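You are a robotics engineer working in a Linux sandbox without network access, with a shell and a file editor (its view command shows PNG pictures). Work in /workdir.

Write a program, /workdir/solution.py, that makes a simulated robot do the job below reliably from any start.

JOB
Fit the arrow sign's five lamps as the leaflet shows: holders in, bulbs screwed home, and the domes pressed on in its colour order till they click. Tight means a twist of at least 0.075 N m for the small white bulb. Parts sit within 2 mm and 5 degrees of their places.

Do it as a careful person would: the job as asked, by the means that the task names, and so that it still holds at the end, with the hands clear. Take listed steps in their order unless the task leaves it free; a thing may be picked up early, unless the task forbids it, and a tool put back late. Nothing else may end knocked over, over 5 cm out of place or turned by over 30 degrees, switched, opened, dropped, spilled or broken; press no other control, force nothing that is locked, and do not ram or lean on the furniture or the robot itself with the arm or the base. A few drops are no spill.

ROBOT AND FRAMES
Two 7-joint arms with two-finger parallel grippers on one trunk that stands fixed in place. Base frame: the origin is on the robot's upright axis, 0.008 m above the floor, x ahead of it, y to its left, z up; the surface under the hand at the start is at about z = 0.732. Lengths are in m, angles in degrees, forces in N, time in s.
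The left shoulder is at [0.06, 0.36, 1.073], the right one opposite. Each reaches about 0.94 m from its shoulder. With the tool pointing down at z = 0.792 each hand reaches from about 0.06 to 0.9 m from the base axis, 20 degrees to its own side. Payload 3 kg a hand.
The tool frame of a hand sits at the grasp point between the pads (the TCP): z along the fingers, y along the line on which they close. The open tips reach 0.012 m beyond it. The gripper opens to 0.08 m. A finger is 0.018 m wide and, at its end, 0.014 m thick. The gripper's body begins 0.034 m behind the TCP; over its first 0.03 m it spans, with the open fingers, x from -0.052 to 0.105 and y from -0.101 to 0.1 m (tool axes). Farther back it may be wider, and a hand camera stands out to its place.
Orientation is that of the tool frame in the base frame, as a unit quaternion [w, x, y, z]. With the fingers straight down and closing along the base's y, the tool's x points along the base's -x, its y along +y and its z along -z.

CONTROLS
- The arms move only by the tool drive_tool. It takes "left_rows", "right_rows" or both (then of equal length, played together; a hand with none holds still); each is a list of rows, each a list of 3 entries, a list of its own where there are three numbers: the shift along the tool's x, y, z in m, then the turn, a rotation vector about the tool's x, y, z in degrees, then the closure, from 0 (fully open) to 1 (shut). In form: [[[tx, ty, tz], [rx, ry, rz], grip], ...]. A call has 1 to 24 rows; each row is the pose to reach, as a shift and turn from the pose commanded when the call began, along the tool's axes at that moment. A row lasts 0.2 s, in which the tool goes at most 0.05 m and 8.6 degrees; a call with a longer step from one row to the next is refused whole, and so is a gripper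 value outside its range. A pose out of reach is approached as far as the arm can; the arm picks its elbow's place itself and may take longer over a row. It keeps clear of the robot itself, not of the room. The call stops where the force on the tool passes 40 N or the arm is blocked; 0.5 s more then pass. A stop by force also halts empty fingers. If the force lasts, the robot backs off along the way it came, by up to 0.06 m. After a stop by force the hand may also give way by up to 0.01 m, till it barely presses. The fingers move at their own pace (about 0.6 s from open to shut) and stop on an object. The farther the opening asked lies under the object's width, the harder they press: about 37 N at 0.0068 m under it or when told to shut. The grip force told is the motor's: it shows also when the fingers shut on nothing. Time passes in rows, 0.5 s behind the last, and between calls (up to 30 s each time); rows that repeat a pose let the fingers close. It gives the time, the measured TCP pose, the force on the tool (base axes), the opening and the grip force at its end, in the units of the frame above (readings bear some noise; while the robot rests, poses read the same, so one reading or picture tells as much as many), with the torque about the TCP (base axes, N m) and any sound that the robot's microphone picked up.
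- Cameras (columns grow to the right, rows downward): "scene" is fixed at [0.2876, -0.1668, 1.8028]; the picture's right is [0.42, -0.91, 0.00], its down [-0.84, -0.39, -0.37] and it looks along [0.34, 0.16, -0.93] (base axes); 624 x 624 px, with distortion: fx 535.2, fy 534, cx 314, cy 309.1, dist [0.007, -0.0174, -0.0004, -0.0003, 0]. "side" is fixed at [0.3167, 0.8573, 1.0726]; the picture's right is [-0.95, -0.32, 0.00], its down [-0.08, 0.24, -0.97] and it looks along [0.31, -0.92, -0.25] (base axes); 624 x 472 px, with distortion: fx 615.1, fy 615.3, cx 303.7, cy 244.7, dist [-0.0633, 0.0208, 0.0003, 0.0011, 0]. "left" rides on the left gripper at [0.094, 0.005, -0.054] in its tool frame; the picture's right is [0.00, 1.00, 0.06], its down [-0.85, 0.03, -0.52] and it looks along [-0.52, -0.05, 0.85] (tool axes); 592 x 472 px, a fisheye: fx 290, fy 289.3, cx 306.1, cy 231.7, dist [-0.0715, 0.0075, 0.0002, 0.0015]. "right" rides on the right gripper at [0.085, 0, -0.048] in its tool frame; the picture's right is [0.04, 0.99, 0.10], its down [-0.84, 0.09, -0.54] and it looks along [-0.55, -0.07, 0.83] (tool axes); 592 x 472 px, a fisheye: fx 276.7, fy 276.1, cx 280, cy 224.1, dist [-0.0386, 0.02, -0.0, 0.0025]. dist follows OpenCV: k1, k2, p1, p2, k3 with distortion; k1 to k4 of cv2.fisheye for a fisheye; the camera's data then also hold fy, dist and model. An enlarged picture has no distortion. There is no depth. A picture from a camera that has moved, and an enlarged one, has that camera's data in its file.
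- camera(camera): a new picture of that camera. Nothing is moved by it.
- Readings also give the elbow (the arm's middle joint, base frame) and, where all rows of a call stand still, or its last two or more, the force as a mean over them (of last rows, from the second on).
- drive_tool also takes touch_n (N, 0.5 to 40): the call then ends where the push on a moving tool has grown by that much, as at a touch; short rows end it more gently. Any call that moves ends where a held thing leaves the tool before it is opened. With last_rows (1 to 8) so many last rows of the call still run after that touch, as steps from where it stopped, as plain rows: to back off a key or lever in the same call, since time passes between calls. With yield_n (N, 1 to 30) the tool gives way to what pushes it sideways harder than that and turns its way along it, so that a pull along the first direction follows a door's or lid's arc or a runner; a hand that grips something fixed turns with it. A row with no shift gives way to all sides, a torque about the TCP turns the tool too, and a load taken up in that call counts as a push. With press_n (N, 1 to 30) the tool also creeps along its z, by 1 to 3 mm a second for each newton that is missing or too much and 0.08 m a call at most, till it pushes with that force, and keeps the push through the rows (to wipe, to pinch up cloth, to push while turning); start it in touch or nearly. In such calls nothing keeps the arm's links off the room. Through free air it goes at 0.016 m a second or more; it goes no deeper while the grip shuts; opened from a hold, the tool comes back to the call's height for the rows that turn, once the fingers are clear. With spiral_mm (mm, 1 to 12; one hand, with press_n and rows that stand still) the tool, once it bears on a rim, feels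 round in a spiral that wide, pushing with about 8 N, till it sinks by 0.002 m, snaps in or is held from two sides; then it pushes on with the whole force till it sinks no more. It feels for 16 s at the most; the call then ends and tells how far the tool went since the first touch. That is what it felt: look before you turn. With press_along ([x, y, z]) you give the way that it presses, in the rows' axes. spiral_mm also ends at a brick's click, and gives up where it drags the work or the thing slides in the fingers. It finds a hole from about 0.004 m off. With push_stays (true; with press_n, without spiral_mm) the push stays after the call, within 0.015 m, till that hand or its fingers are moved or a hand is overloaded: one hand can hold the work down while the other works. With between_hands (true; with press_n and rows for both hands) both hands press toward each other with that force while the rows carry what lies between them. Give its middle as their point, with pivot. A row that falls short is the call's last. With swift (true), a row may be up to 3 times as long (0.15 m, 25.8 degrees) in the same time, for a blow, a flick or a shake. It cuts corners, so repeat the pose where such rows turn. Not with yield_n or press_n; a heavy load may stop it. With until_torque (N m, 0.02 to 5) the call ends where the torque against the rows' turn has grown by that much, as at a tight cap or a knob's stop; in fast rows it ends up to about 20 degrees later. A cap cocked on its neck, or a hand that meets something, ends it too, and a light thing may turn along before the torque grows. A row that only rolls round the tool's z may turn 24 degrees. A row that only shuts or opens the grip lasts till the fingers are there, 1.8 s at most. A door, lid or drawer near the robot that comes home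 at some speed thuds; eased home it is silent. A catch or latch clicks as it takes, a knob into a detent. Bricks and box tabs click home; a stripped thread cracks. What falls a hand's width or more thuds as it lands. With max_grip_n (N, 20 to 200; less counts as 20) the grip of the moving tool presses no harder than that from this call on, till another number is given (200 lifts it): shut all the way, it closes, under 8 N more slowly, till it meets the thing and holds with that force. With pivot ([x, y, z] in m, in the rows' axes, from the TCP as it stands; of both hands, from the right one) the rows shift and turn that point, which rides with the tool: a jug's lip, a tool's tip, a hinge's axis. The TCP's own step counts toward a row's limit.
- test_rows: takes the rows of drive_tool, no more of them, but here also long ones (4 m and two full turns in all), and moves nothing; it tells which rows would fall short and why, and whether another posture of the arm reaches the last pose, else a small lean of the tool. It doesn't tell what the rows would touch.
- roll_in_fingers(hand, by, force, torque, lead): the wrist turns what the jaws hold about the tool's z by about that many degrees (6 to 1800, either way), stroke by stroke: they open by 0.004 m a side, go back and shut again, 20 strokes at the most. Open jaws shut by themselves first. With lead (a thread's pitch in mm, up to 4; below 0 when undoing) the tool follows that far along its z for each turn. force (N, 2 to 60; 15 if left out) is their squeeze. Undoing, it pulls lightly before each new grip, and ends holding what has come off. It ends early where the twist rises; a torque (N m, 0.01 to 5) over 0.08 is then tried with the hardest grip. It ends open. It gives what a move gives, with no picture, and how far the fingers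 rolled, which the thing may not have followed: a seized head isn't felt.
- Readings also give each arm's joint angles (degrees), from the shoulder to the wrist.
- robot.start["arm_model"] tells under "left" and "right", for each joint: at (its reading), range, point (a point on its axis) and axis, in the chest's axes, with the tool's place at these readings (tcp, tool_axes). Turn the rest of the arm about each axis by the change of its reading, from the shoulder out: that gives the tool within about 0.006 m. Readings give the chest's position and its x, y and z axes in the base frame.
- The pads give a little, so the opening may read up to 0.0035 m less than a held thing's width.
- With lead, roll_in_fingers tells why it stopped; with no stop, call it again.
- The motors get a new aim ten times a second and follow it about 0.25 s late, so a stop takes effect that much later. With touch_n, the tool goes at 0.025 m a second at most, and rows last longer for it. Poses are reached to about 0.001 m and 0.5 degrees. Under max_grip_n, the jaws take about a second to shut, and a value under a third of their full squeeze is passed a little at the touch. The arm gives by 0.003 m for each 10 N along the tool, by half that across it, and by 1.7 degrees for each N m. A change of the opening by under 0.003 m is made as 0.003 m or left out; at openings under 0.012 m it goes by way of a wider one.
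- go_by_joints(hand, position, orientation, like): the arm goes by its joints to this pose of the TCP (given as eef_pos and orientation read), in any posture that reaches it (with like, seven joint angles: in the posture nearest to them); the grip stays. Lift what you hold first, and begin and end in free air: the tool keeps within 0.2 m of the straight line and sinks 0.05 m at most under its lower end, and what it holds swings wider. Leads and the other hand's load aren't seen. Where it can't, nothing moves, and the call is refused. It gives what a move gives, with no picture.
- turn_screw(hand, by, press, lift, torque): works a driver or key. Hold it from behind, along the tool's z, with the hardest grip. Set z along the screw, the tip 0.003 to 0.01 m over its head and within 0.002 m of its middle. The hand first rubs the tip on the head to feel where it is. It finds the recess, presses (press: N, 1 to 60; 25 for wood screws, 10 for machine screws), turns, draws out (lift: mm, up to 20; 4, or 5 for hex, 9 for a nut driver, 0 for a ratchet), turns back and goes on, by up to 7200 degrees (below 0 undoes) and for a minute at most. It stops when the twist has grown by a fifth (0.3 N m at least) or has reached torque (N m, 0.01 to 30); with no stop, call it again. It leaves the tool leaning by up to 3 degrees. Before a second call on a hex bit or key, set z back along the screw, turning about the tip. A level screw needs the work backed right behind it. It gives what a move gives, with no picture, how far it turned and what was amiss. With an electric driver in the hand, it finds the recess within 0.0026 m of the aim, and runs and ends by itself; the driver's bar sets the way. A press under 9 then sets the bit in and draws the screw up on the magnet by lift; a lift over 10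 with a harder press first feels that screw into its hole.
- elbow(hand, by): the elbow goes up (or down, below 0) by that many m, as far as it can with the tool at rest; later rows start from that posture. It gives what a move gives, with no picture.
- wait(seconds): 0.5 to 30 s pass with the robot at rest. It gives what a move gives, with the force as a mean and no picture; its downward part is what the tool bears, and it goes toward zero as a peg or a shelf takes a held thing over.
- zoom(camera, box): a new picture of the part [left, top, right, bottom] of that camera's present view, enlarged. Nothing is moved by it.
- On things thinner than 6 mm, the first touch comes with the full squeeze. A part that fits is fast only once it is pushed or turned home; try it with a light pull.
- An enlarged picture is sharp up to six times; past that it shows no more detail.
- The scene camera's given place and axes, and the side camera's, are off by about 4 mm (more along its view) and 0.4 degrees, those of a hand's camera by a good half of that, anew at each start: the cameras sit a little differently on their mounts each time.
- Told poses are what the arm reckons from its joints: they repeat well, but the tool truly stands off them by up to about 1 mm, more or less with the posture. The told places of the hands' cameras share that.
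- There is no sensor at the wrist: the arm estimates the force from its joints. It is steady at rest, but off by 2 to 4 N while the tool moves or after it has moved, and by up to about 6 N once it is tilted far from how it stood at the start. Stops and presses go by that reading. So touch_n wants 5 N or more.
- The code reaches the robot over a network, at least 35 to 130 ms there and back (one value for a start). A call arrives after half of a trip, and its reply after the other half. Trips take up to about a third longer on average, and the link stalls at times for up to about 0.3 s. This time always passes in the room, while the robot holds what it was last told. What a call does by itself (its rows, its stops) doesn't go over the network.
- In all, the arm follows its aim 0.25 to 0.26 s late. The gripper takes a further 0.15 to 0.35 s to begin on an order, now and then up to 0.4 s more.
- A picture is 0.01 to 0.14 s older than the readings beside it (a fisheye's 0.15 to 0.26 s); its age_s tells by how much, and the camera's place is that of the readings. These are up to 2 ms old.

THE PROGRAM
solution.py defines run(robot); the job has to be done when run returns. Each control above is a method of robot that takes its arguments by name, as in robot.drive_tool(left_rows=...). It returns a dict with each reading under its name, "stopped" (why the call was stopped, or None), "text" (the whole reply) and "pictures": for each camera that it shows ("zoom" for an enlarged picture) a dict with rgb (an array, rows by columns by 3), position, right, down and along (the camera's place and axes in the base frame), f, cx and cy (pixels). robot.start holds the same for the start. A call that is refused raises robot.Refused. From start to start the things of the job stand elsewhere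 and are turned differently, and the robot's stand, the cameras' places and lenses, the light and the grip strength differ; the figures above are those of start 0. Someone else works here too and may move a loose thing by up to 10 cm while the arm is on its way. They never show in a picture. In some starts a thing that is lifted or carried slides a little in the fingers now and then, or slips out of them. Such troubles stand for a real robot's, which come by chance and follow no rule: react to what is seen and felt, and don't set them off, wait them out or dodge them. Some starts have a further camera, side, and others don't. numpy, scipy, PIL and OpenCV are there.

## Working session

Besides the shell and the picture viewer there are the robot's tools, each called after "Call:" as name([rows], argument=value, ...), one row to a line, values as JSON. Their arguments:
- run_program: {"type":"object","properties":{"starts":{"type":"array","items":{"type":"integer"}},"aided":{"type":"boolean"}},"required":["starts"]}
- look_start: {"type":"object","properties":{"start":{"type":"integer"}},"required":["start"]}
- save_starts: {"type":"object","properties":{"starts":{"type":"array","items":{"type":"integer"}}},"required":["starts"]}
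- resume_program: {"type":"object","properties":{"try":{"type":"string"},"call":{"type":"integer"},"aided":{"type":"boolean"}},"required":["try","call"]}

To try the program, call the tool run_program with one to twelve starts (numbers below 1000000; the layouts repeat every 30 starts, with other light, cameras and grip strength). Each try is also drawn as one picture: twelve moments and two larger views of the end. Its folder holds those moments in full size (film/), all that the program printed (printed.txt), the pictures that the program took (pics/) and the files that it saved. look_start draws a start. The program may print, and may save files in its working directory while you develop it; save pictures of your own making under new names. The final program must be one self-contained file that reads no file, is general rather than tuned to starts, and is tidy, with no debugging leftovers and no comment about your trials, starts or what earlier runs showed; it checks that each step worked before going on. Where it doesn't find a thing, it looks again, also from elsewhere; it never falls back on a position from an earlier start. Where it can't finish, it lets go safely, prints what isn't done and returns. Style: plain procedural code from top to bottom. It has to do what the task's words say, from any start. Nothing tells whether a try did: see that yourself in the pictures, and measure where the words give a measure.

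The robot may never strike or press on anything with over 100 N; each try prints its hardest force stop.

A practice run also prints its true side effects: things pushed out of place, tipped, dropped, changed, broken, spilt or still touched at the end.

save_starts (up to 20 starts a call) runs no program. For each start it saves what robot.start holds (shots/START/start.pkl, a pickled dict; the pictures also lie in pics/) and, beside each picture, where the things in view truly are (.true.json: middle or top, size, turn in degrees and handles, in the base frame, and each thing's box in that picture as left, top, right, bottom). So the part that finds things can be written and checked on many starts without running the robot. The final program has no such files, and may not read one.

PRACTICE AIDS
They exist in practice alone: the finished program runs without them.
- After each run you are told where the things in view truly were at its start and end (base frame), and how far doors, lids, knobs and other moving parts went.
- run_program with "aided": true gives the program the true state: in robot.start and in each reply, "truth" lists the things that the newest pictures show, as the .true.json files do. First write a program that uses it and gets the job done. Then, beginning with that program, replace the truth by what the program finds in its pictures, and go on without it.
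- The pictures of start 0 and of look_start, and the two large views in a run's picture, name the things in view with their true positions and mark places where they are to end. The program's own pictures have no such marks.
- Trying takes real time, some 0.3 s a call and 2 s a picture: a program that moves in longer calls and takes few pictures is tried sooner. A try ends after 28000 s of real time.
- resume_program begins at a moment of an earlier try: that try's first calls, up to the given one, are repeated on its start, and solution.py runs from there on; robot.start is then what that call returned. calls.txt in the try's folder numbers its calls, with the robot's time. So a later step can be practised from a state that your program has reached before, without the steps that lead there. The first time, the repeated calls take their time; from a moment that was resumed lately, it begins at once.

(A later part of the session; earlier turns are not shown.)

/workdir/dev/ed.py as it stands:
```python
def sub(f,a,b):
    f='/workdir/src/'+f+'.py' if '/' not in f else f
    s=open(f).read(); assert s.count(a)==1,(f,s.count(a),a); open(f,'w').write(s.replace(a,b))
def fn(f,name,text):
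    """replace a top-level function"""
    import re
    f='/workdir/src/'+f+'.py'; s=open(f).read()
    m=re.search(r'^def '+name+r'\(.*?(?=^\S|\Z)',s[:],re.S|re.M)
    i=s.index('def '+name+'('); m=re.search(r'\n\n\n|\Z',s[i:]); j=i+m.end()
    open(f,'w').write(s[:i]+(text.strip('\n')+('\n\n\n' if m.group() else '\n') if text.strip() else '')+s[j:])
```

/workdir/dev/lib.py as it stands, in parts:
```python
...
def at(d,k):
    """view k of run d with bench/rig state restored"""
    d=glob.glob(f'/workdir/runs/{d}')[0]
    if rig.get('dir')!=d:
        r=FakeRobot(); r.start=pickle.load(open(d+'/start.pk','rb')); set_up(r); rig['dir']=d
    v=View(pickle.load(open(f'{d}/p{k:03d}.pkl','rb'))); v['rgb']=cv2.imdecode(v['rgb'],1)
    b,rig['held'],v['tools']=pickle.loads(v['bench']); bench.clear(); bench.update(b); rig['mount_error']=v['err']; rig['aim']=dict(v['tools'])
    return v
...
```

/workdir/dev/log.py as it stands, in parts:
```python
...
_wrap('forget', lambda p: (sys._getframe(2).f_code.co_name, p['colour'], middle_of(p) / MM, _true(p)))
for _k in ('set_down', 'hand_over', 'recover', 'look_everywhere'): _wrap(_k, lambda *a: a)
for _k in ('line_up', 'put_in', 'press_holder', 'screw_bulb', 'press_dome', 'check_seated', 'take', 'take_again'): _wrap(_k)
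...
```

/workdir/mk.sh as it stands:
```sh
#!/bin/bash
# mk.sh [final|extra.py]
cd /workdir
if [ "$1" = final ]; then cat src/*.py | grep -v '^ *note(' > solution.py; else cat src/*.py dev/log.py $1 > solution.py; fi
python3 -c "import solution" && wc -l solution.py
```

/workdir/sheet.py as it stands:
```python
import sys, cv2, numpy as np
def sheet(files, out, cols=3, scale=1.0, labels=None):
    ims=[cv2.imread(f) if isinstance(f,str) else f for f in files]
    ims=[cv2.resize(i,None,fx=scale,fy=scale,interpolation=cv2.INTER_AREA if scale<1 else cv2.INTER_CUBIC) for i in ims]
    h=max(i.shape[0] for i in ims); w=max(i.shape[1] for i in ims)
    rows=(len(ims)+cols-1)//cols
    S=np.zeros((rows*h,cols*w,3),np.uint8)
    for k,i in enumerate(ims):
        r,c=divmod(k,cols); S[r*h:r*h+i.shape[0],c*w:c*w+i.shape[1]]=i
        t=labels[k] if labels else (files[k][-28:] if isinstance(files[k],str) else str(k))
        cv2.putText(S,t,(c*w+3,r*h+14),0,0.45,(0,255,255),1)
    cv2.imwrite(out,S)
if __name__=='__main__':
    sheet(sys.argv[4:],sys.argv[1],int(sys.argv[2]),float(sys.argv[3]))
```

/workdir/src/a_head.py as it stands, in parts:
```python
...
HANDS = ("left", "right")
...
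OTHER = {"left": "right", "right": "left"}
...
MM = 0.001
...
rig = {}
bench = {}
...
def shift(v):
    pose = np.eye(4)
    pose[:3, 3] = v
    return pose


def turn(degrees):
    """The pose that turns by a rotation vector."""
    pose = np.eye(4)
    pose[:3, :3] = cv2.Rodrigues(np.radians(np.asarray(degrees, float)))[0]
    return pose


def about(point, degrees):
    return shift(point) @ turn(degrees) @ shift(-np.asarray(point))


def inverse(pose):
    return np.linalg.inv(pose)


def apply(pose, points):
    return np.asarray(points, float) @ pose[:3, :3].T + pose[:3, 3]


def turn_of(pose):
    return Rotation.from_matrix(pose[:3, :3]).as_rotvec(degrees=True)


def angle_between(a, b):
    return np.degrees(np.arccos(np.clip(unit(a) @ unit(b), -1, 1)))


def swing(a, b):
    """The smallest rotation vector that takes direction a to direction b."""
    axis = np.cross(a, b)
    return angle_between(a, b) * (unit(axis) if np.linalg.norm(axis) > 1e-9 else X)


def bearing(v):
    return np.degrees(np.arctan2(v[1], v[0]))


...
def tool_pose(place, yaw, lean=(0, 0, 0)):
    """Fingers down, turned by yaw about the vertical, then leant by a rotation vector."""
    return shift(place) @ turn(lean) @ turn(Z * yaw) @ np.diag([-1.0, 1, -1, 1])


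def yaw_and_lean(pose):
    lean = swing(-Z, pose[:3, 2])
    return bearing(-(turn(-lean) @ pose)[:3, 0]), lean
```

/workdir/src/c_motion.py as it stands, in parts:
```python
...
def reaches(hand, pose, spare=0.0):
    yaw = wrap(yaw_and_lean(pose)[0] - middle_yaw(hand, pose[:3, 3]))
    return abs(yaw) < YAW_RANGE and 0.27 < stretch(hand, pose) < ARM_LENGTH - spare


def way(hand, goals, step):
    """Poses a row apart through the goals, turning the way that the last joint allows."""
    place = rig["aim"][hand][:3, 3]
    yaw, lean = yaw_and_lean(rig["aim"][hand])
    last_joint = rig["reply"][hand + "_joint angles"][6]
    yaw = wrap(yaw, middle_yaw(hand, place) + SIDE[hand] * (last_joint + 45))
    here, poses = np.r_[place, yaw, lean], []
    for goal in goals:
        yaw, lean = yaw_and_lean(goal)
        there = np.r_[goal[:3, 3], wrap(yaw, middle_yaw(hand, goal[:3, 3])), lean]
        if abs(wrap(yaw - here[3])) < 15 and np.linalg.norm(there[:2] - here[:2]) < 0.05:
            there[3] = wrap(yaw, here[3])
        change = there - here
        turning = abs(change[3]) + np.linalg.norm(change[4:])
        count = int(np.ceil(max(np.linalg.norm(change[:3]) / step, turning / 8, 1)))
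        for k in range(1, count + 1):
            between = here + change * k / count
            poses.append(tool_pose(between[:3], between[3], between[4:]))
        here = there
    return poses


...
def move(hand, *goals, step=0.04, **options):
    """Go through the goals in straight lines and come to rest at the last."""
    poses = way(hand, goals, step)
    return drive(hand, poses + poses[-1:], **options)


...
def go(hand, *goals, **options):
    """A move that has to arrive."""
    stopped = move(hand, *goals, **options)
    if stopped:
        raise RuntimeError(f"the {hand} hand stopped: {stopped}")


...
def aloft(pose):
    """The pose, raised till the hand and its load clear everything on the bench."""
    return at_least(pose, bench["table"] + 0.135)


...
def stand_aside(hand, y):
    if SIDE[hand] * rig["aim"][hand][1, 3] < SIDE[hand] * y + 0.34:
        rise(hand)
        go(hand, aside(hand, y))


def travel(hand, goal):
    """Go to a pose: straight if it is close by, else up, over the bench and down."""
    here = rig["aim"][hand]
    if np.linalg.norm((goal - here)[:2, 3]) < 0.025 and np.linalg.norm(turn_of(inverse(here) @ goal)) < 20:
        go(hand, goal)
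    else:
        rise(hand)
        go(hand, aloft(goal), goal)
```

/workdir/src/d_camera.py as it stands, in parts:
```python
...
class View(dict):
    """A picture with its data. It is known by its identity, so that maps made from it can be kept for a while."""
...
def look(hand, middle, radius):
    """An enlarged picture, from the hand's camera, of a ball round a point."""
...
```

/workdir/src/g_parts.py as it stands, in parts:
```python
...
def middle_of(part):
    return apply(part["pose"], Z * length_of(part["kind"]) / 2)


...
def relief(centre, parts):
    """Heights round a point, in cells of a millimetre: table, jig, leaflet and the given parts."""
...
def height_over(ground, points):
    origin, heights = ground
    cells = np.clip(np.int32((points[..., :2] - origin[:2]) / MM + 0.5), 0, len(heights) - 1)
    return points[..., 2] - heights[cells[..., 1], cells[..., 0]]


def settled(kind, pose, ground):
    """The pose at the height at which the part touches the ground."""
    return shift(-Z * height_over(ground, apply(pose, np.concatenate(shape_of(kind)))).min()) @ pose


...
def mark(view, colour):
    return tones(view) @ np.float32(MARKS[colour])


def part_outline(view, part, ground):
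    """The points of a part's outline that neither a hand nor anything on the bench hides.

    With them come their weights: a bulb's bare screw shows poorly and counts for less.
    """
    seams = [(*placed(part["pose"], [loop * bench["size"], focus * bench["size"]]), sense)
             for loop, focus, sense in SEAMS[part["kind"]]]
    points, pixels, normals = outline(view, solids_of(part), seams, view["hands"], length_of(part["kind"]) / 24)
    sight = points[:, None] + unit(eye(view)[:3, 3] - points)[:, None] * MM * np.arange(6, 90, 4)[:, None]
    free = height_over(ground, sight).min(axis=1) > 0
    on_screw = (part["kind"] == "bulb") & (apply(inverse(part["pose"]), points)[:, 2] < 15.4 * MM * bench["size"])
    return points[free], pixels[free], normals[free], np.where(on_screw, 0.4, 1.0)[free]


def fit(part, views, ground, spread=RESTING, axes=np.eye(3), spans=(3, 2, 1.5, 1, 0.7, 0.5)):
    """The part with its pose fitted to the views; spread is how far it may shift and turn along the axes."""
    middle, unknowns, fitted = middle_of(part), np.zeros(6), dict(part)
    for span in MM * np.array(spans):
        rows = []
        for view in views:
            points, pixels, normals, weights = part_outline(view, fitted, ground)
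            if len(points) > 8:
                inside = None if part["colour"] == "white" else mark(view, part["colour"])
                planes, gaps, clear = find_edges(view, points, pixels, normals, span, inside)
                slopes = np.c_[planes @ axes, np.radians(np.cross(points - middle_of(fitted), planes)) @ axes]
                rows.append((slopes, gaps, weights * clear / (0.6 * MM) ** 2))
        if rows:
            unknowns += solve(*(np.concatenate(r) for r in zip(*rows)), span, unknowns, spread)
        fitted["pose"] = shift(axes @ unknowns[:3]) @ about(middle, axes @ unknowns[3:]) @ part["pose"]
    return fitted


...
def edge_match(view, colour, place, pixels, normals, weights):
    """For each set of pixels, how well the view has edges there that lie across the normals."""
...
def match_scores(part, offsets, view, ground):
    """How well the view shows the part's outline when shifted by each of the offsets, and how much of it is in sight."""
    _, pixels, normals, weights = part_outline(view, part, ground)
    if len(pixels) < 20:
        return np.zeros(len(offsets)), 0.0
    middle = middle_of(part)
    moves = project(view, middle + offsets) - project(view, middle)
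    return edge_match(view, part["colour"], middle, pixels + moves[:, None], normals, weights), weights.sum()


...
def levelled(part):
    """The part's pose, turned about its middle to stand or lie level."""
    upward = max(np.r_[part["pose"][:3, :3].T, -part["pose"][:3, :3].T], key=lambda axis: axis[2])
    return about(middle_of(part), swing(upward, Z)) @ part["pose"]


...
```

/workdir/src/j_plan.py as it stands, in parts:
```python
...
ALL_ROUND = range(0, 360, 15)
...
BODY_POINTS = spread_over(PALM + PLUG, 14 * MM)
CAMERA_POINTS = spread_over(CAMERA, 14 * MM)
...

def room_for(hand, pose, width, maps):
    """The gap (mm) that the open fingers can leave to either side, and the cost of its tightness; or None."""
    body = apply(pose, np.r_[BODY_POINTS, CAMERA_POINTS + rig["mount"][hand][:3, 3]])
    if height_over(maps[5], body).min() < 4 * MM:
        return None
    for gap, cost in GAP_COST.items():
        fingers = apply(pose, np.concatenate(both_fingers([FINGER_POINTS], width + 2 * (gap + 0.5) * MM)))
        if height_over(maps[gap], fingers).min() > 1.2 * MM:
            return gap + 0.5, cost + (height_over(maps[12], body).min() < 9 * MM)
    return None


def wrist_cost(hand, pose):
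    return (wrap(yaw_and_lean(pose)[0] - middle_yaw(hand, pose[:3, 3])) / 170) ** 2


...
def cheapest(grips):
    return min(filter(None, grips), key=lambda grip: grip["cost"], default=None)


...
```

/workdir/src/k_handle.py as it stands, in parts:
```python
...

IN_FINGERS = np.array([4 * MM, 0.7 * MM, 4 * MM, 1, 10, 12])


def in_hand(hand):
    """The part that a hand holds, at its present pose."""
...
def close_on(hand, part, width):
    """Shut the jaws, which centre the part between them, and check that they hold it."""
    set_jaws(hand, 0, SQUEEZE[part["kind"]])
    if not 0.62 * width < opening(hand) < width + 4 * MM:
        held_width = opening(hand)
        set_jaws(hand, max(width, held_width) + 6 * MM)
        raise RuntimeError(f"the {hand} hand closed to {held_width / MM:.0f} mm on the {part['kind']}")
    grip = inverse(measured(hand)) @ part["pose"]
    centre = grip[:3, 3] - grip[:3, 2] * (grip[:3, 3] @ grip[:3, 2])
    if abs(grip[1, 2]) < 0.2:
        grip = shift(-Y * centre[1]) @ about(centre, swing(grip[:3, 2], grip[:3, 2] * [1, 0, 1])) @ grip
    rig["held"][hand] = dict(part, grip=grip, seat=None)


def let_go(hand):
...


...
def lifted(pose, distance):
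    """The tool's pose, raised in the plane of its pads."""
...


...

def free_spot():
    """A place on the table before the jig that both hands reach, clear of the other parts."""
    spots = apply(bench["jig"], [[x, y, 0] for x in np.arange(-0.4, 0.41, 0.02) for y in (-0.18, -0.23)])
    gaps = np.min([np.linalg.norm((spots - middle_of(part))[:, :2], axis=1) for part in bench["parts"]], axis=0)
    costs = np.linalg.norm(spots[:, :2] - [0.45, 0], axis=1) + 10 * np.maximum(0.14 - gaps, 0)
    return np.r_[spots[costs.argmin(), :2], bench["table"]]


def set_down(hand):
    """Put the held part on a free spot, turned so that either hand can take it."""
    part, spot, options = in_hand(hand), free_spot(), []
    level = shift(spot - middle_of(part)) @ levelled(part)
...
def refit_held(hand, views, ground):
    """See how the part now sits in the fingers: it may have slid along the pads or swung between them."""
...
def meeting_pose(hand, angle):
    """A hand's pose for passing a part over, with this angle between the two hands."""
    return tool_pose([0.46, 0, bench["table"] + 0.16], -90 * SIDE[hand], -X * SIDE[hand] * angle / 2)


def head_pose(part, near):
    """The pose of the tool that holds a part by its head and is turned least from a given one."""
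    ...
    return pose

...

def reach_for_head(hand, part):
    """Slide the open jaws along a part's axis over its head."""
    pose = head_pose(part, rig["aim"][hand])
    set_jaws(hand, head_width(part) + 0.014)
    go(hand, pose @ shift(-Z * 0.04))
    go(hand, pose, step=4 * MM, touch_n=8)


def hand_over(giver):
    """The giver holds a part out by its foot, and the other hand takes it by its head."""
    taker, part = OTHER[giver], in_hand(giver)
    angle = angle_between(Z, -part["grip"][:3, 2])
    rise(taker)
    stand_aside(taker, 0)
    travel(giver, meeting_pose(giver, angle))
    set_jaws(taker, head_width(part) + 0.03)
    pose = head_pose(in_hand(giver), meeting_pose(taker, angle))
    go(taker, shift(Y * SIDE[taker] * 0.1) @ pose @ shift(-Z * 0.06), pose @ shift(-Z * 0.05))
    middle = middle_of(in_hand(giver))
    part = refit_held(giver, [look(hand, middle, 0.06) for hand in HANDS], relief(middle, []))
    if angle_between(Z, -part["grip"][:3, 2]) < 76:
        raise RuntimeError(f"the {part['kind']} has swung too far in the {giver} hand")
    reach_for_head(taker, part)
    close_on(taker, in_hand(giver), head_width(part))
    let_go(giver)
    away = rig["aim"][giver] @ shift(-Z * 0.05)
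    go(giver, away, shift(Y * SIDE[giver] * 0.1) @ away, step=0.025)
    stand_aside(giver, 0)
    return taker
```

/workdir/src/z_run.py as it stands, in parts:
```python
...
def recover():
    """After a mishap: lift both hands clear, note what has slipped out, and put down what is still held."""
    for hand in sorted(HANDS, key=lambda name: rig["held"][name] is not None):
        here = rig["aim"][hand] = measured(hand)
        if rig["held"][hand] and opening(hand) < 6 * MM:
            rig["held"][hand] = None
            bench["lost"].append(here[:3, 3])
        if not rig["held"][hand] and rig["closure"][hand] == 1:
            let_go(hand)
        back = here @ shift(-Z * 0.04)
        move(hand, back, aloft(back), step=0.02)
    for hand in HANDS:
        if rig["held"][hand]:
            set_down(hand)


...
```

```bash
cd /workdir && python3 - <<'E'
exec(open('dev/ed.py').read())
sub('c_motion','''"""Poses a row apart through the goals, turning the way that the last joint allows."""''','''"""Poses a row apart through the goals, turning the way that the last joint allows and sinking only slowly."""''')
sub('c_motion','''max(np.linalg.norm(change[:3]) / step, turning / 8, 1)''','''max(np.linalg.norm(change[:3]) / step, -change[2] / 0.008, turning / 8, 1)''')
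sub('c_motion','''< 20:
        go(hand, goal)''','''< 20:
        go(hand, goal, step=0.008)''')
sub('g_parts','''                inside = None if part["colour"] == "white" else mark(view, part["colour"])''','''                inside = None if colour_in(view, part) == "white" else mark(view, part["colour"])''')
sub('g_parts','''edge_match(view, part["colour"], middle,''','''edge_match(view, colour_in(view, part), middle,''')
sub('g_parts','''def part_outline(view, part, ground):''','''def colour_in(view, part):
    """Like a white part, one that is seen against the light may be lighter or darker than what is behind it."""
    return "white" if view.get("glare") else part["colour"]


def part_outline(view, part, ground):''')
sub('j_plan','''def room_for(hand, pose, width, maps):''','''def body_of(hand, pose):
    return apply(pose, np.r_[BODY_POINTS, CAMERA_POINTS + rig["mount"][hand][:3, 3]])


def room_for(hand, pose, width, maps):''')
sub('j_plan','''    body = apply(pose, np.r_[BODY_POINTS, CAMERA_POINTS + rig["mount"][hand][:3, 3]])
''','''    body = body_of(hand, pose)
''')
sub('k_handle','''    rig["held"][hand] = dict(part, grip=grip, seat=None)''','''    if part["kind"] == "holder" and abs(grip[1, 2]) < 0.2 and np.linalg.norm(centre - grip[:3, 3]) < 15 * MM:
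        flat = max(np.r_[grip[:3, :2].T, -grip[:3, :2].T], key=lambda axis: axis[1])
        grip = about(centre, swing(flat, Y)) @ grip
    rig["held"][hand] = dict(part, grip=grip, seat=None)''')
sub('k_handle','''which centre the part between them, and check''','''which centre the part and square a holder's foot, and check''')
fn('k_handle','free_spot','''
def free_spot():
    """A place on the table before the jig that both hands reach, clear of the other parts and of earlier mishaps."""
    spots = apply(bench["jig"], [[x, y, 0] for x in np.arange(-0.4, 0.41, 0.02) for y in (-0.18, -0.23)])
    costs = np.linalg.norm(spots[:, :2] - [0.45, 0], axis=1)
    for part in bench["parts"]:
        costs += 10 * np.maximum(0.14 - np.linalg.norm((spots - middle_of(part))[:, :2], axis=1), 0)
    for pose in bench["failed"]:
        costs += 0.02 * (np.linalg.norm((spots - pose[:3, 3])[:, :2], axis=1) < 0.04)
    return np.r_[spots[costs.argmin(), :2], bench["table"]]
''')
fn('k_handle','set_down','''
def resting_pose(hand):
    """The tool's pose that has its part on a free spot, as level as there is room for, and handy for either hand."""
    part, spot, options = in_hand(hand), free_spot(), []
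    hanging, ground = dict(part, pose=tool_pose(spot, 0) @ part["grip"]), relief(spot, bench["parts"])
    tilt = turn_of(levelled(hanging) @ inverse(hanging["pose"]))
    for share, yaw in product((1, 0.5, 0), ALL_ROUND):
        pose = shift(spot) @ turn(Z * yaw) @ turn(share * tilt) @ shift(-middle_of(hanging)) @ hanging["pose"]
        tool = settled(part["kind"], pose, ground) @ inverse(part["grip"])
        wrists = [wrist_cost(hand, tool)]
        if abs(pose[2, 2]) < 0.5:
            wrists += [wrist_cost(taker, tool_pose(spot, bearing(pose[:3, 2]))) for taker in HANDS]
        if reaches(hand, tool) and height_over(ground, body_of(hand, tool)).min() > 8 * MM:
            options.append(dict(pose=tool, cost=max(wrists) - 10 * share))
    if not options:
        raise RuntimeError(f"no room to put the {part['kind']} down")
    return cheapest(options)["pose"]


def set_down(hand):
    pose = resting_pose(hand)
    stand_aside(OTHER[hand], pose[1, 3])
    bench["failed"].append(pose)
    travel(hand, shift(Z * 0.03) @ pose)
    move(hand, pose, step=3 * MM, touch_n=6)
    bench["failed"].pop()
    bench["parts"].append(in_hand(hand))
    let_go(hand)
    go(hand, lifted(pose, 0.04), aloft(lifted(pose, 0.04)), step=0.02)
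''')
sub('k_handle','''    part = refit_held(giver, [look(hand, middle, 0.06) for hand in HANDS], relief(middle, []))
    if angle_between(Z, -part["grip"][:3, 2]) < 76:
        raise RuntimeError(f"the {part['kind']} has swung too far in the {giver} hand")
    reach_for_head(taker, part)
''','''    part = refit_held(giver, [View(look(hand, middle, 0.06), glare=True) for hand in HANDS], relief(middle, []))
    slant = max(LEAST_MEETING_ANGLE - angle_between(Z, -part["grip"][:3, 2]), 0)
    if slant > 9:
        raise RuntimeError(f"the {part['kind']} has swung too far in the {giver} hand")
    reach_for_head(taker, part, slant)
''')
sub('k_handle','''    angle = angle_between(Z, -part["grip"][:3, 2])
''','''    angle = max(angle_between(Z, -part["grip"][:3, 2]), LEAST_MEETING_ANGLE)
''')
sub('k_handle','''def reach_for_head(hand, part):
    """Slide the open jaws along a part's axis over its head."""
    pose = head_pose(part, rig["aim"][hand])''','''def reach_for_head(hand, part, slant=0.0):
    """Slide the open jaws over a part's head, along its axis or leaning toward the camera's side by a slant."""
    pose = head_pose(part, rig["aim"][hand]) @ turn(-Y * slant)''')
sub('k_handle','''1, 10, 12])
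''','''1, 10, 12])
LEAST_MEETING_ANGLE = 78
''')
sub('k_handle','''    return tool_pose([0.46, 0, bench["table"] + 0.16], -90''','''    return tool_pose([0.46, 0, bench["table"] + 0.07 + angle * MM], -90''')
sub('z_run','''        back = here @ shift(-Z * 0.04)
        move(hand, back, aloft(back), step=0.02)
''','''        if here[2, 3] < bench["table"] + 0.27:
            back = here @ shift(-Z * 0.04)
            move(hand, back, aloft(back), step=0.01)
''')
E
python3 - <<'E'
exec(open('/workdir/dev/lib.py').read())
print(apply(turn(-Y*9),[0,0,-.1]))  # the wrist should go toward +x (camera side)
E
grep -B12 -A12 "passed its limit" runs/021_start2/moves.txt | sed 's/ q=\[[^]]*\]*//; s/stops so far: 1, the hardest at 40 N//' | cut -c1-200 | head -40
```

```text
[ 0.02  0.   -0.1 ]
#127 p42 refit_held [ 0.2 -0.  30.4] [ -0.1   0.  -57.3]
#127 p42 refit_held: [-1.8 -1.1 30.9] [  0.3  -0.2 -57.3] err [ 1.3 -2.  -1.3] tilt 1/1 0.65 0.86
[128] t=211.9 r  p=[0.588, -0.0991, 0.8305] F=[1.0, -0.1, -0.5] w=0.0192 g=29.7
#130 p44 seat score 0.8 292
#130 p44 seat_offset: [ 0.8 -0.4  0. ]
#130 p44 seat score 0.81 305
#130 p44 seat_offset: [ 0.1  0.1 -0.1]
#130 p44 refit_held [-1.8 -1.1 30.9] [  0.3  -0.2 -57.3]
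#130 p44 refit_held: [-2.  -0.5 30.3] [  0.1  -0.5 -57.3] err [ 1.4 -1.4 -0.8] tilt 1/1 0.71 0.86
[131] t=214.0 r  p=[0.588, -0.1007, 0.8124] F=[-0.3, 0.9, 0.2] w=0.0192 g=29.9
[132] t=216.6 r {'touch_n': 6} p=[0.5885, -0.1005, 0.8025] F=[0.4, -0.5, 0.1] w=0.0192 g=30.3 stopped in row 10 (right hand): the force on the tool changed by as much as was asked; the commanded pose 
#132 p44 press 10 10 {'spiral_mm': 2} [ 588.5 -100.5  802.5]
[133] t=218.3 r {'press_n': 10, 'press_along': [-0.0, 0.0, 1.0], 'spiral_mm': 2} p=[0.5886, -0.1003, 0.7937] F=[0.0, -0.1, 1.1] w=0.0192 g=30.2 the right tool went since the first touch: [-0.0003, 0.0
#133 p44 press: [ 588.6 -100.3  793.7] the right tool went since the first touch: [-0.0003, 0.0001, -0.0083]  stopped in row 6 (right hand): the force on the tool passed its limit at 40 N (the reading
#133 p44 entered holder -9.53 [0.1 0.5 0. ]
#133 p44 press 20 6 {} [ 588.6 -100.3  793.7]
[134] t=220.2 r {'press_n': 20, 'press_along': [-0.0, 0.0, 1.0]} p=[0.5892, -0.1001, 0.7937] F=[-5.9, -3.6, 20.1] w=0.0192 g=29.7 
#134 p44 press: [ 589.2 -100.1  793.7] 
[135] t=221.8 r {'max_grip_n': 20} p=[0.5893, -0.1001, 0.7928] F=[0.4, -0.5, 0.3] w=0.0291 g=0.1 
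[136] t=223.6 r  p=[0.5887, -0.1009, 0.8455] F=[0.2, -0.9, 0.5] w=0.0291 g=0.1 
[137] t=225.4 r  p=[0.5892, -0.1012, 0.8546] F=[0.3, -0.9, 0.0] w=0.0291 g=0.1 
#139 p46 seat score 0.86 290
#139 p46 seat_offset: [-0.3  0.8  0. ]
#139 p46 seat score 0.8 252
#139 p46 seat_offset: [0.2 0.1 0.1]
#139 p46 seated holder [ 0.2  0.1 -0.3] 0.82 0.78 err [ 0.4 -0.5 -0.4] tilt 0/0
```

```bash
cd /workdir && ./mk.sh && cp -r src bak/src_022 && cat > tmp/q.py <<'E'
exec(open('dev/lib.py').read())
v=at('021_start1',89); measured=lambda h:v['tools'][h]; opening=lambda h:.012
p=rig['held']['right']; G=p['grip']
for a in (0,15,-15,40,-40,50,-50):
    p['grip']=about([0,0,.003],Y*a)@G; t=resting_pose('right')
    print(a,t[:3,3]-[0,0,bench['table']],yaw_and_lean(t),(body_of('right',t)[:,2].min()-bench['table'])/MM,angle_between(Z,(t@p['grip'])[:3,2]))
E
python3 tmp/q.py
```

```text
1720 solution.py
0 [0.45 0.   0.01] (np.float64(4.5528680314111434e-20), array([ 0.23, -0.02,  0.  ])) 47.37874447491286 90.00000000000028
15 [0.45 0.   0.01] (np.float64(6.729064593623168e-18), array([  0.23, -15.02,   0.  ])) 18.13366937503835 90.0
-15 [0.45 0.   0.01] (np.float64(2.1665733907734452e-17), array([ 0.23, 14.98, -0.  ])) 40.96231943379769 90.0
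40 [0.45 0.   0.02] (np.float64(-2.8510264407575175e-17), array([  0.12, -20.01,   0.  ])) 16.863384500868328 110.01213419573412
-40 [0.45 0.   0.01] (np.float64(-8.805724069391308e-17), array([ 0.25, 39.98, -0.  ])) 17.21415239799995 90.0
50 [0.47 0.01 0.04] (np.float64(90.0), array([-39.98,  -0.  ,   0.  ])) 44.20600144097075 180.0
-50 [ 0.47 -0.01  0.01] (np.float64(90.0), array([0., 0., 0.])) 42.04051048205481 40.024196773356955
```

Call:
run_program(starts=[1,8,9,10,12,16,17,18], aided=true)

```text
start 1: the program ran to its end; ended at 1490 s after 632 calls; force stops 0; side effects: none; picture: runs/022_start1/film.png
truly, at the start (base frame, m): black lamp holder middle [0.592, 0.272, 0.755], turned -93.0 degrees; black lamp holder middle [0.511, 0.054, 0.741], turned -159.0 degrees; black lamp holder middle [0.846, 0.191, 0.755], turned -77.0 degrees; black lamp holder middle [0.814, 0.286, 0.755], turned -39.0 degrees; black lamp holder middle [0.791, -0.255, 0.755], turned -110.0 degrees; small white bulb middle [0.783, 0.316, 0.741], turned 78.0 degrees; yellow lamp dome middle [0.818, -0.081, 0.768], turned 142.0 degrees; small white bulb middle [0.837, 0.232, 0.75], turned -27.0 degrees; red lamp dome middle [0.685, -0.516, 0.759], turned -45.0 degrees; small white bulb middle [0.828, 0.037, 0.75], turned -74.0 degrees; blue lamp dome middle [0.73, -0.29, 0.768], turned -118.0 degrees; small white bulb middle [0.777, -0.13, 0.75], turned 123.0 degrees; yellow lamp dome middle [0.561, -0.463, 0.764], turned -113.0 degrees; small white bulb middle [0.787, -0.182, 0.75], turned 89.0 degrees; green lamp dome middle [0.717, -0.365, 0.768], turned -82.0 degrees; arrow sign body middle [0.641, -0.072, 0.754], turned -96.0 degrees
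truly, at the end (base frame, m): black lamp holder middle [0.658, 0.098, 0.767], turned -96.0 degrees; black lamp holder middle [0.636, -0.124, 0.767], turned -4.0 degrees; black lamp holder middle [0.628, -0.198, 0.767], turned 176.0 degrees; black lamp holder middle [0.643, -0.05, 0.767], turned -5.0 degrees; black lamp holder middle [0.651, 0.024, 0.767], turned -95.0 degrees; small white bulb middle [0.643, -0.05, 0.789], turned -164.0 degrees; yellow lamp dome middle [0.636, -0.124, 0.789], turned 120.0 degrees; small white bulb middle [0.636, -0.124, 0.789], turned -131.0 degrees; red lamp dome middle [0.651, 0.025, 0.789], turned -69.0 degrees; small white bulb middle [0.628, -0.198, 0.789], turned -135.0 degrees; blue lamp dome middle [0.643, -0.05, 0.789], turned -166.0 degrees; small white bulb middle [0.658, 0.098, 0.789], turned -105.0 degrees; yellow lamp dome middle [0.658, 0.099, 0.789], turned -137.0 degrees; small white bulb middle [0.651, 0.024, 0.789], turned -135.0 degrees; green lamp dome middle [0.628, -0.198, 0.789], turned -104.0 degrees; green t-shirt middle [0.586, -0.62, 0.761], its own corners (two of the hem, then the upper outer ends) [[0.507, -0.617, 0.732], [0.58, -0.616, 0.732], [0.626, -0.723, 0.732], [0.539, -0.538, 0.732]], the middle of its top edge [0.667, -0.651, 0.736], 21% lying open
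All five lamps are fitted.

start 8: the program ran to its end; ended at 1249 s after 575 calls; force stops 0; side effects: none; picture: runs/022_start8/film.png
truly, at the start (base frame, m): black lamp holder middle [0.651, 0.222, 0.761], turned -65.0 degrees; black lamp holder middle [0.638, 0.275, 0.761], turned 72.0 degrees; black lamp holder middle [0.731, 0.16, 0.761], turned -29.0 degrees; black lamp holder middle [0.869, 0.156, 0.761], turned -104.0 degrees; black lamp holder middle [0.772, -0.048, 0.761], turned 63.0 degrees; small white bulb middle [0.829, 0.174, 0.756], turned 71.0 degrees; yellow lamp dome middle [0.737, -0.324, 0.773], turned -52.0 degrees; small white bulb middle [0.723, 0.217, 0.756], turned -65.0 degrees; red lamp dome middle [0.619, -0.352, 0.773], turned 156.0 degrees; small white bulb middle [0.792, -0.119, 0.756], turned -38.0 degrees; blue lamp dome middle [0.749, -0.198, 0.773], turned 176.0 degrees; small white bulb middle [0.807, -0.243, 0.756], turned 8.0 degrees; yellow lamp dome middle [0.608, -0.437, 0.773], turned 45.0 degrees; small white bulb middle [0.796, 0.103, 0.756], turned -10.0 degrees; green lamp dome middle [0.5, -0.395, 0.773], turned -49.0 degrees; arrow sign body middle [0.615, -0.083, 0.76], turned -95.0 degrees
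truly, at the end (base frame, m): black lamp holder middle [0.617, -0.061, 0.772], turned -5.0 degrees; black lamp holder middle [0.624, 0.011, 0.772], turned 83.0 degrees; black lamp holder middle [0.63, 0.084, 0.772], turned -5.0 degrees; black lamp holder middle [0.605, -0.206, 0.772], turned -94.0 degrees; black lamp holder middle [0.611, -0.133, 0.772], turned -4.0 degrees; small white bulb middle [0.624, 0.011, 0.794], turned 109.0 degrees; yellow lamp dome middle [0.63, 0.084, 0.794], turned -80.0 degrees; small white bulb middle [0.63, 0.084, 0.794], turned 96.0 degrees; red lamp dome middle [0.624, 0.012, 0.794], turned 124.0 degrees; small white bulb middle [0.617, -0.061, 0.794], turned 122.0 degrees; blue lamp dome middle [0.617, -0.061, 0.794], turned 140.0 degrees; small white bulb middle [0.611, -0.133, 0.794], turned 82.0 degrees; yellow lamp dome middle [0.611, -0.134, 0.794], turned 19.0 degrees; small white bulb middle [0.605, -0.206, 0.794], turned 137.0 degrees; green lamp dome middle [0.605, -0.206, 0.794], turned -84.0 degrees; green t-shirt middle [0.566, -0.632, 0.769], its own corners (two of the hem, then the upper outer ends) [[0.487, -0.63, 0.739], [0.56, -0.627, 0.738], [0.607, -0.734, 0.738], [0.518, -0.551, 0.738]], the middle of its top edge [0.648, -0.661, 0.742], 21% lying open
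Lamp 1: the yellow dome is not where it was
All five lamps are fitted.

start 9: the program ran to its end; ended at 1126 s after 537 calls; force stops 0; side effects: none; picture: runs/022_start9/film.png
truly, at the start (base frame, m): black lamp holder middle [0.425, 0.242, 0.759], turned 28.0 degrees; black lamp holder middle [0.612, 0.192, 0.767], turned -152.0 degrees; black lamp holder middle [0.644, 0.157, 0.767], turned -69.0 degrees; black lamp holder middle [0.659, 0.251, 0.767], turned 93.0 degrees; black lamp holder middle [0.752, -0.074, 0.767], turned -20.0 degrees; small white bulb middle [0.752, 0.181, 0.763], turned -43.0 degrees; yellow lamp dome middle [0.793, -0.187, 0.779], turned 10.0 degrees; small white bulb middle [0.799, 0.198, 0.763], turned 9.0 degrees; red lamp dome middle [0.567, -0.491, 0.771], turned 12.0 degrees; small white bulb middle [0.706, -0.061, 0.763], turned -88.0 degrees; green lamp dome middle [0.526, -0.428, 0.779], turned -3.0 degrees; small white bulb middle [0.787, -0.103, 0.763], turned -173.0 degrees; yellow lamp dome middle [0.729, -0.414, 0.779], turned -100.0 degrees; small white bulb middle [0.751, -0.025, 0.763], turned -159.0 degrees; blue lamp dome middle [0.783, 0.099, 0.779], turned 155.0 degrees; arrow sign body middle [0.592, -0.089, 0.767], turned -87.0 degrees
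truly, at the end (base frame, m): black lamp holder middle [0.584, 0.073, 0.779], turned 94.0 degrees; black lamp holder middle [0.592, -0.067, 0.779], turned -87.0 degrees; black lamp holder middle [0.596, -0.137, 0.779], turned 5.0 degrees; black lamp holder middle [0.588, 0.003, 0.779], turned 94.0 degrees; black lamp holder middle [0.6, -0.207, 0.779], turned -176.0 degrees; small white bulb middle [0.596, -0.137, 0.8], turned 114.0 degrees; yellow lamp dome middle [0.584, 0.073, 0.8], turned 157.0 degrees; small white bulb middle [0.584, 0.073, 0.8], turned 118.0 degrees; red lamp dome middle [0.588, 0.003, 0.8], turned 42.0 degrees; small white bulb middle [0.588, 0.003, 0.8], turned 94.0 degrees; green lamp dome middle [0.592, -0.067, 0.8], turned -26.0 degrees; small white bulb middle [0.6, -0.207, 0.8], turned 139.0 degrees; yellow lamp dome middle [0.596, -0.137, 0.8], turned -117.0 degrees; small white bulb middle [0.592, -0.067, 0.8], turned 99.0 degrees; blue lamp dome middle [0.6, -0.208, 0.8], turned 20.0 degrees; green t-shirt middle [0.618, -0.639, 0.777], its own corners (two of the hem, then the upper outer ends) [[0.54, -0.648, 0.746], [0.611, -0.635, 0.746], [0.673, -0.734, 0.746], [0.559, -0.565, 0.746]], the middle of its top edge [0.703, -0.657, 0.75], 21% lying open
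Lamp 4: the black holder is not where it was
All five lamps are fitted.

start 10: the program ran to its end; ended at 1391 s after 587 calls; force stops 0; side effects: none; picture: runs/022_start10/film.png
truly, at the start (base frame, m): black lamp holder middle [0.503, 0.327, 0.771], turned -8.0 degrees; black lamp holder middle [0.504, 0.207, 0.771], turned -19.0 degrees; black lamp holder middle [0.782, 0.342, 0.771], turned -112.0 degrees; black lamp holder middle [0.8, 0.251, 0.771], turned 161.0 degrees; black lamp holder middle [0.761, 0.041, 0.771], turned -149.0 degrees; small white bulb middle [0.693, 0.334, 0.766], turned 31.0 degrees; yellow lamp dome middle [0.772, -0.099, 0.784], turned 95.0 degrees; small white bulb middle [0.813, 0.373, 0.766], turned 49.0 degrees; red lamp dome middle [0.779, -0.335, 0.784], turned -95.0 degrees; small white bulb middle [0.788, 0.076, 0.766], turned -79.0 degrees; blue lamp dome middle [0.563, -0.265, 0.784], turned -168.0 degrees; small white bulb middle [0.812, -0.004, 0.766], turned -92.0 degrees; yellow lamp dome middle [0.681, -0.291, 0.784], turned -37.0 degrees; small white bulb middle [0.851, -0.083, 0.766], turned -72.0 degrees; green lamp dome middle [0.793, -0.19, 0.784], turned 122.0 degrees; arrow sign body middle [0.636, -0.013, 0.77], turned -84.0 degrees
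truly, at the end (base frame, m): black lamp holder middle [0.634, 0.01, 0.783], turned 6.0 degrees; black lamp holder middle [0.626, 0.084, 0.783], turned 6.0 degrees; black lamp holder middle [0.65, -0.138, 0.783], turned -86.0 degrees; black lamp holder middle [0.618, 0.159, 0.783], turned -173.0 degrees; black lamp holder middle [0.642, -0.064, 0.783], turned -84.0 degrees; small white bulb middle [0.618, 0.159, 0.805], turned -128.0 degrees; yellow lamp dome middle [0.618, 0.158, 0.805], turned 35.0 degrees; small white bulb middle [0.626, 0.084, 0.805], turned -122.0 degrees; red lamp dome middle [0.626, 0.084, 0.805], turned -130.0 degrees; small white bulb middle [0.634, 0.01, 0.805], turned -129.0 degrees; blue lamp dome middle [0.634, 0.01, 0.805], turned 138.0 degrees; small white bulb middle [0.642, -0.064, 0.805], turned -151.0 degrees; yellow lamp dome middle [0.642, -0.064, 0.805], turned -72.0 degrees; small white bulb middle [0.65, -0.138, 0.805], turned -166.0 degrees; green lamp dome middle [0.65, -0.138, 0.805], turned 76.0 degrees; green t-shirt middle [0.695, -0.561, 0.779], its own corners (two of the hem, then the upper outer ends) [[0.616, -0.574, 0.748], [0.687, -0.557, 0.748], [0.754, -0.653, 0.748], [0.632, -0.49, 0.748]], the middle of its top edge [0.78, -0.574, 0.752], 21% lying open
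All five lamps are fitted.

start 12: the program ran to its end; ended at 1265 s after 574 calls; force stops 0; side effects: none; picture: runs/022_start12/film.png
truly, at the start (base frame, m): black lamp holder middle [0.548, 0.369, 0.766], turned -180.0 degrees; black lamp holder middle [0.602, 0.351, 0.766], turned 96.0 degrees; black lamp holder middle [0.713, 0.409, 0.766], turned -73.0 degrees; black lamp holder middle [0.84, 0.344, 0.766], turned 48.0 degrees; black lamp holder middle [0.762, 0.128, 0.766], turned -131.0 degrees; small white bulb middle [0.821, 0.451, 0.753], turned 131.0 degrees; yellow lamp dome middle [0.78, -0.077, 0.779], turned 71.0 degrees; small white bulb middle [0.707, 0.511, 0.754], turned 106.0 degrees; red lamp dome middle [0.698, -0.141, 0.779], turned -91.0 degrees; small white bulb middle [0.815, 0.251, 0.762], turned 35.0 degrees; blue lamp dome middle [0.662, -0.193, 0.779], turned -84.0 degrees; small white bulb middle [0.798, 0.122, 0.762], turned -173.0 degrees; yellow lamp dome middle [0.712, -0.307, 0.779], turned -1.0 degrees; small white bulb middle [0.794, 0.018, 0.762], turned 156.0 degrees; green lamp dome middle [0.468, -0.224, 0.776], turned -67.0 degrees; green t-shirt middle [0.566, -0.477, 0.775], its own corners (two of the hem, then the upper outer ends) [[0.487, -0.476, 0.744], [0.559, -0.473, 0.744], [0.607, -0.579, 0.744], [0.517, -0.396, 0.744]], the middle of its top edge [0.647, -0.506, 0.748], 21% lying open
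truly, at the end (base frame, m): black lamp holder middle [0.625, 0.238, 0.778], turned 176.0 degrees; black lamp holder middle [0.613, 0.094, 0.778], turned 176.0 degrees; black lamp holder middle [0.619, 0.166, 0.778], turned -5.0 degrees; black lamp holder middle [0.601, -0.051, 0.778], turned 87.0 degrees; black lamp holder middle [0.607, 0.022, 0.778], turned -93.0 degrees; small white bulb middle [0.619, 0.166, 0.8], turned 12.0 degrees; yellow lamp dome middle [0.607, 0.022, 0.8], turned 48.0 degrees; small white bulb middle [0.613, 0.094, 0.8], turned 105.0 degrees; red lamp dome middle [0.619, 0.166, 0.8], turned -143.0 degrees; small white bulb middle [0.625, 0.238, 0.8], turned -8.0 degrees; blue lamp dome middle [0.613, 0.094, 0.8], turned -137.0 degrees; small white bulb middle [0.607, 0.022, 0.8], turned -16.0 degrees; yellow lamp dome middle [0.625, 0.238, 0.8], turned 125.0 degrees; small white bulb middle [0.601, -0.051, 0.8], turned 15.0 degrees; green lamp dome middle [0.601, -0.05, 0.8], turned -120.0 degrees; green t-shirt middle [0.566, -0.477, 0.775], its own corners (two of the hem, then the upper outer ends) [[0.487, -0.476, 0.744], [0.559, -0.473, 0.744], [0.607, -0.579, 0.744], [0.517, -0.396, 0.744]], the middle of its top edge [0.647, -0.506, 0.748], 21% lying open
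All five lamps are fitted.

start 16: the program ran to its end; ended at 1342 s after 605 calls; force stops 0; side effects: none; picture: runs/022_start16/film.png
truly, at the start (base frame, m): black lamp holder middle [0.563, 0.317, 0.769], turned -173.0 degrees; black lamp holder middle [0.605, 0.377, 0.769], turned 140.0 degrees; black lamp holder middle [0.782, 0.475, 0.76], turned 146.0 degrees; black lamp holder middle [0.688, 0.355, 0.769], turned 72.0 degrees; black lamp holder middle [0.842, -0.044, 0.769], turned 36.0 degrees; small white bulb middle [0.783, 0.35, 0.764], turned 60.0 degrees; yellow lamp dome middle [0.838, -0.244, 0.781], turned -97.0 degrees; small white bulb middle [0.672, 0.48, 0.755], turned 95.0 degrees; red lamp dome middle [0.759, -0.113, 0.781], turned 159.0 degrees; small white bulb middle [0.781, 0.07, 0.764], turned -27.0 degrees; blue lamp dome middle [0.767, -0.006, 0.781], turned 95.0 degrees; small white bulb middle [0.832, 0.104, 0.764], turned -35.0 degrees; yellow lamp dome middle [0.555, -0.321, 0.772], turned 83.0 degrees; small white bulb middle [0.823, 0.244, 0.764], turned -124.0 degrees; green lamp dome middle [0.653, -0.326, 0.772], turned -29.0 degrees; arrow sign body middle [0.63, 0.075, 0.768], turned -84.0 degrees
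truly, at the end (base frame, m): black lamp holder middle [0.636, 0.026, 0.78], turned -172.0 degrees; black lamp holder middle [0.628, 0.097, 0.78], turned -173.0 degrees; black lamp holder middle [0.621, 0.168, 0.78], turned -174.0 degrees; black lamp holder middle [0.614, 0.24, 0.78], turned 98.0 degrees; black lamp holder middle [0.643, -0.045, 0.78], turned -173.0 degrees; small white bulb middle [0.614, 0.24, 0.802], turned 0.0 degrees; yellow lamp dome middle [0.636, 0.026, 0.802], turned -146.0 degrees; small white bulb middle [0.621, 0.168, 0.802], turned 52.0 degrees; red lamp dome middle [0.621, 0.168, 0.802], turned 115.0 degrees; small white bulb middle [0.628, 0.097, 0.802], turned 53.0 degrees; blue lamp dome middle [0.628, 0.097, 0.802], turned 151.0 degrees; small white bulb middle [0.643, -0.045, 0.802], turned 30.0 degrees; yellow lamp dome middle [0.614, 0.239, 0.802], turned -171.0 degrees; small white bulb middle [0.636, 0.026, 0.802], turned 2.0 degrees; green lamp dome middle [0.643, -0.045, 0.802], turned -65.0 degrees; green t-shirt middle [0.685, -0.473, 0.777], its own corners (two of the hem, then the upper outer ends) [[0.606, -0.486, 0.747], [0.677, -0.469, 0.747], [0.744, -0.565, 0.747], [0.622, -0.402, 0.747]], the middle of its top edge [0.77, -0.486, 0.75], 21% lying open
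All five lamps are fitted.

start 17: the program ran to its end; ended at 1211 s after 519 calls; force stops 0; side effects: none; picture: runs/022_start17/film.png
truly, at the start (base frame, m): black lamp holder middle [0.484, 0.318, 0.774], turned -49.0 degrees; black lamp holder middle [0.517, 0.368, 0.774], turned -46.0 degrees; black lamp holder middle [0.722, 0.388, 0.774], turned 28.0 degrees; black lamp holder middle [0.638, 0.308, 0.774], turned -159.0 degrees; black lamp holder middle [0.758, 0.135, 0.774], turned -75.0 degrees; small white bulb middle [0.676, 0.37, 0.769], turned 80.0 degrees; yellow lamp dome middle [0.706, -0.317, 0.787], turned -93.0 degrees; small white bulb middle [0.775, 0.258, 0.769], turned -56.0 degrees; red lamp dome middle [0.567, -0.4, 0.784], turned 77.0 degrees; small white bulb middle [0.746, 0.178, 0.769], turned -19.0 degrees; green lamp dome middle [0.738, -0.053, 0.787], turned -16.0 degrees; small white bulb middle [0.753, 0.078, 0.769], turned -57.0 degrees; yellow lamp dome middle [0.505, -0.314, 0.787], turned 75.0 degrees; small white bulb middle [0.784, 0.034, 0.769], turned -63.0 degrees; blue lamp dome middle [0.782, -0.161, 0.787], turned -48.0 degrees; arrow sign body middle [0.584, 0.002, 0.773], turned -87.0 degrees
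truly, at the end (base frame, m): black lamp holder middle [0.576, 0.176, 0.786], turned 5.0 degrees; black lamp holder middle [0.58, 0.1, 0.786], turned 4.0 degrees; black lamp holder middle [0.59, -0.126, 0.786], turned 3.0 degrees; black lamp holder middle [0.583, 0.025, 0.786], turned -85.0 degrees; black lamp holder middle [0.587, -0.051, 0.786], turned -86.0 degrees; small white bulb middle [0.587, -0.051, 0.809], turned -133.0 degrees; yellow lamp dome middle [0.576, 0.176, 0.809], turned -133.0 degrees; small white bulb middle [0.583, 0.025, 0.809], turned -108.0 degrees; red lamp dome middle [0.58, 0.1, 0.809], turned 60.0 degrees; small white bulb middle [0.59, -0.126, 0.809], turned -132.0 degrees; green lamp dome middle [0.583, 0.025, 0.809], turned -78.0 degrees; small white bulb middle [0.58, 0.1, 0.809], turned -108.0 degrees; yellow lamp dome middle [0.587, -0.051, 0.809], turned 27.0 degrees; small white bulb middle [0.576, 0.176, 0.809], turned -109.0 degrees; blue lamp dome middle [0.59, -0.126, 0.809], turned -79.0 degrees; green t-shirt middle [0.61, -0.546, 0.778], its own corners (two of the hem, then the upper outer ends) [[0.532, -0.557, 0.751], [0.604, -0.545, 0.751], [0.665, -0.644, 0.75], [0.552, -0.474, 0.75]], the middle of its top edge [0.695, -0.566, 0.754], 20% lying open
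All five lamps are fitted.

start 18: the program ran to its end; ended at 1284 s after 583 calls; force stops 0; side effects: none; picture: runs/022_start18/film.png
truly, at the start (base frame, m): black lamp holder middle [0.625, 0.201, 0.771], turned -32.0 degrees; black lamp holder middle [0.609, 0.119, 0.771], turned 21.0 degrees; black lamp holder middle [0.774, 0.204, 0.771], turned 163.0 degrees; black lamp holder middle [0.838, 0.18, 0.771], turned 156.0 degrees; black lamp holder middle [0.815, -0.037, 0.771], turned -70.0 degrees; small white bulb middle [0.83, 0.137, 0.766], turned 68.0 degrees; yellow lamp dome middle [0.797, -0.37, 0.783], turned -49.0 degrees; small white bulb middle [0.71, 0.164, 0.766], turned -134.0 degrees; red lamp dome middle [0.812, -0.509, 0.783], turned -53.0 degrees; small white bulb middle [0.83, -0.132, 0.766], turned 70.0 degrees; blue lamp dome middle [0.843, -0.204, 0.783], turned -63.0 degrees; small white bulb middle [0.816, 0.036, 0.766], turned -3.0 degrees; yellow lamp dome middle [0.691, -0.412, 0.783], turned 92.0 degrees; small white bulb middle [0.822, -0.282, 0.766], turned 179.0 degrees; green lamp dome middle [0.603, -0.539, 0.779], turned -127.0 degrees; green t-shirt middle [0.661, -0.699, 0.779], its own corners (two of the hem, then the upper outer ends) [[0.582, -0.706, 0.749], [0.653, -0.695, 0.749], [0.713, -0.796, 0.749], [0.603, -0.624, 0.749]], the middle of its top edge [0.745, -0.719, 0.753], 21% lying open
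truly, at the end (base frame, m): black lamp holder middle [0.642, 0.018, 0.782], turned 2.0 degrees; black lamp holder middle [0.645, -0.054, 0.782], turned -87.0 degrees; black lamp holder middle [0.647, -0.126, 0.782], turned -178.0 degrees; black lamp holder middle [0.649, -0.198, 0.782], turned 1.0 degrees; black lamp holder middle [0.651, -0.27, 0.782], turned -87.0 degrees; small white bulb middle [0.642, 0.018, 0.804], turned 5.0 degrees; yellow lamp dome middle [0.649, -0.198, 0.804], turned -83.0 degrees; small white bulb middle [0.645, -0.054, 0.804], turned 36.0 degrees; red lamp dome middle [0.645, -0.054, 0.804], turned -70.0 degrees; small white bulb middle [0.647, -0.126, 0.804], turned 11.0 degrees; blue lamp dome middle [0.647, -0.126, 0.804], turned -86.0 degrees; small white bulb middle [0.649, -0.198, 0.804], turned 34.0 degrees; yellow lamp dome middle [0.643, 0.018, 0.804], turned 58.0 degrees; small white bulb middle [0.651, -0.27, 0.804], turned 6.0 degrees; green lamp dome middle [0.651, -0.27, 0.804], turned -153.0 degrees; green t-shirt middle [0.661, -0.699, 0.779], its own corners (two of the hem, then the upper outer ends) [[0.582, -0.706, 0.749], [0.653, -0.695, 0.749], [0.713, -0.796, 0.749], [0.603, -0.624, 0.749]], the middle of its top edge [0.745, -0.719, 0.753], 21% lying open
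All five lamps are fitted.
```

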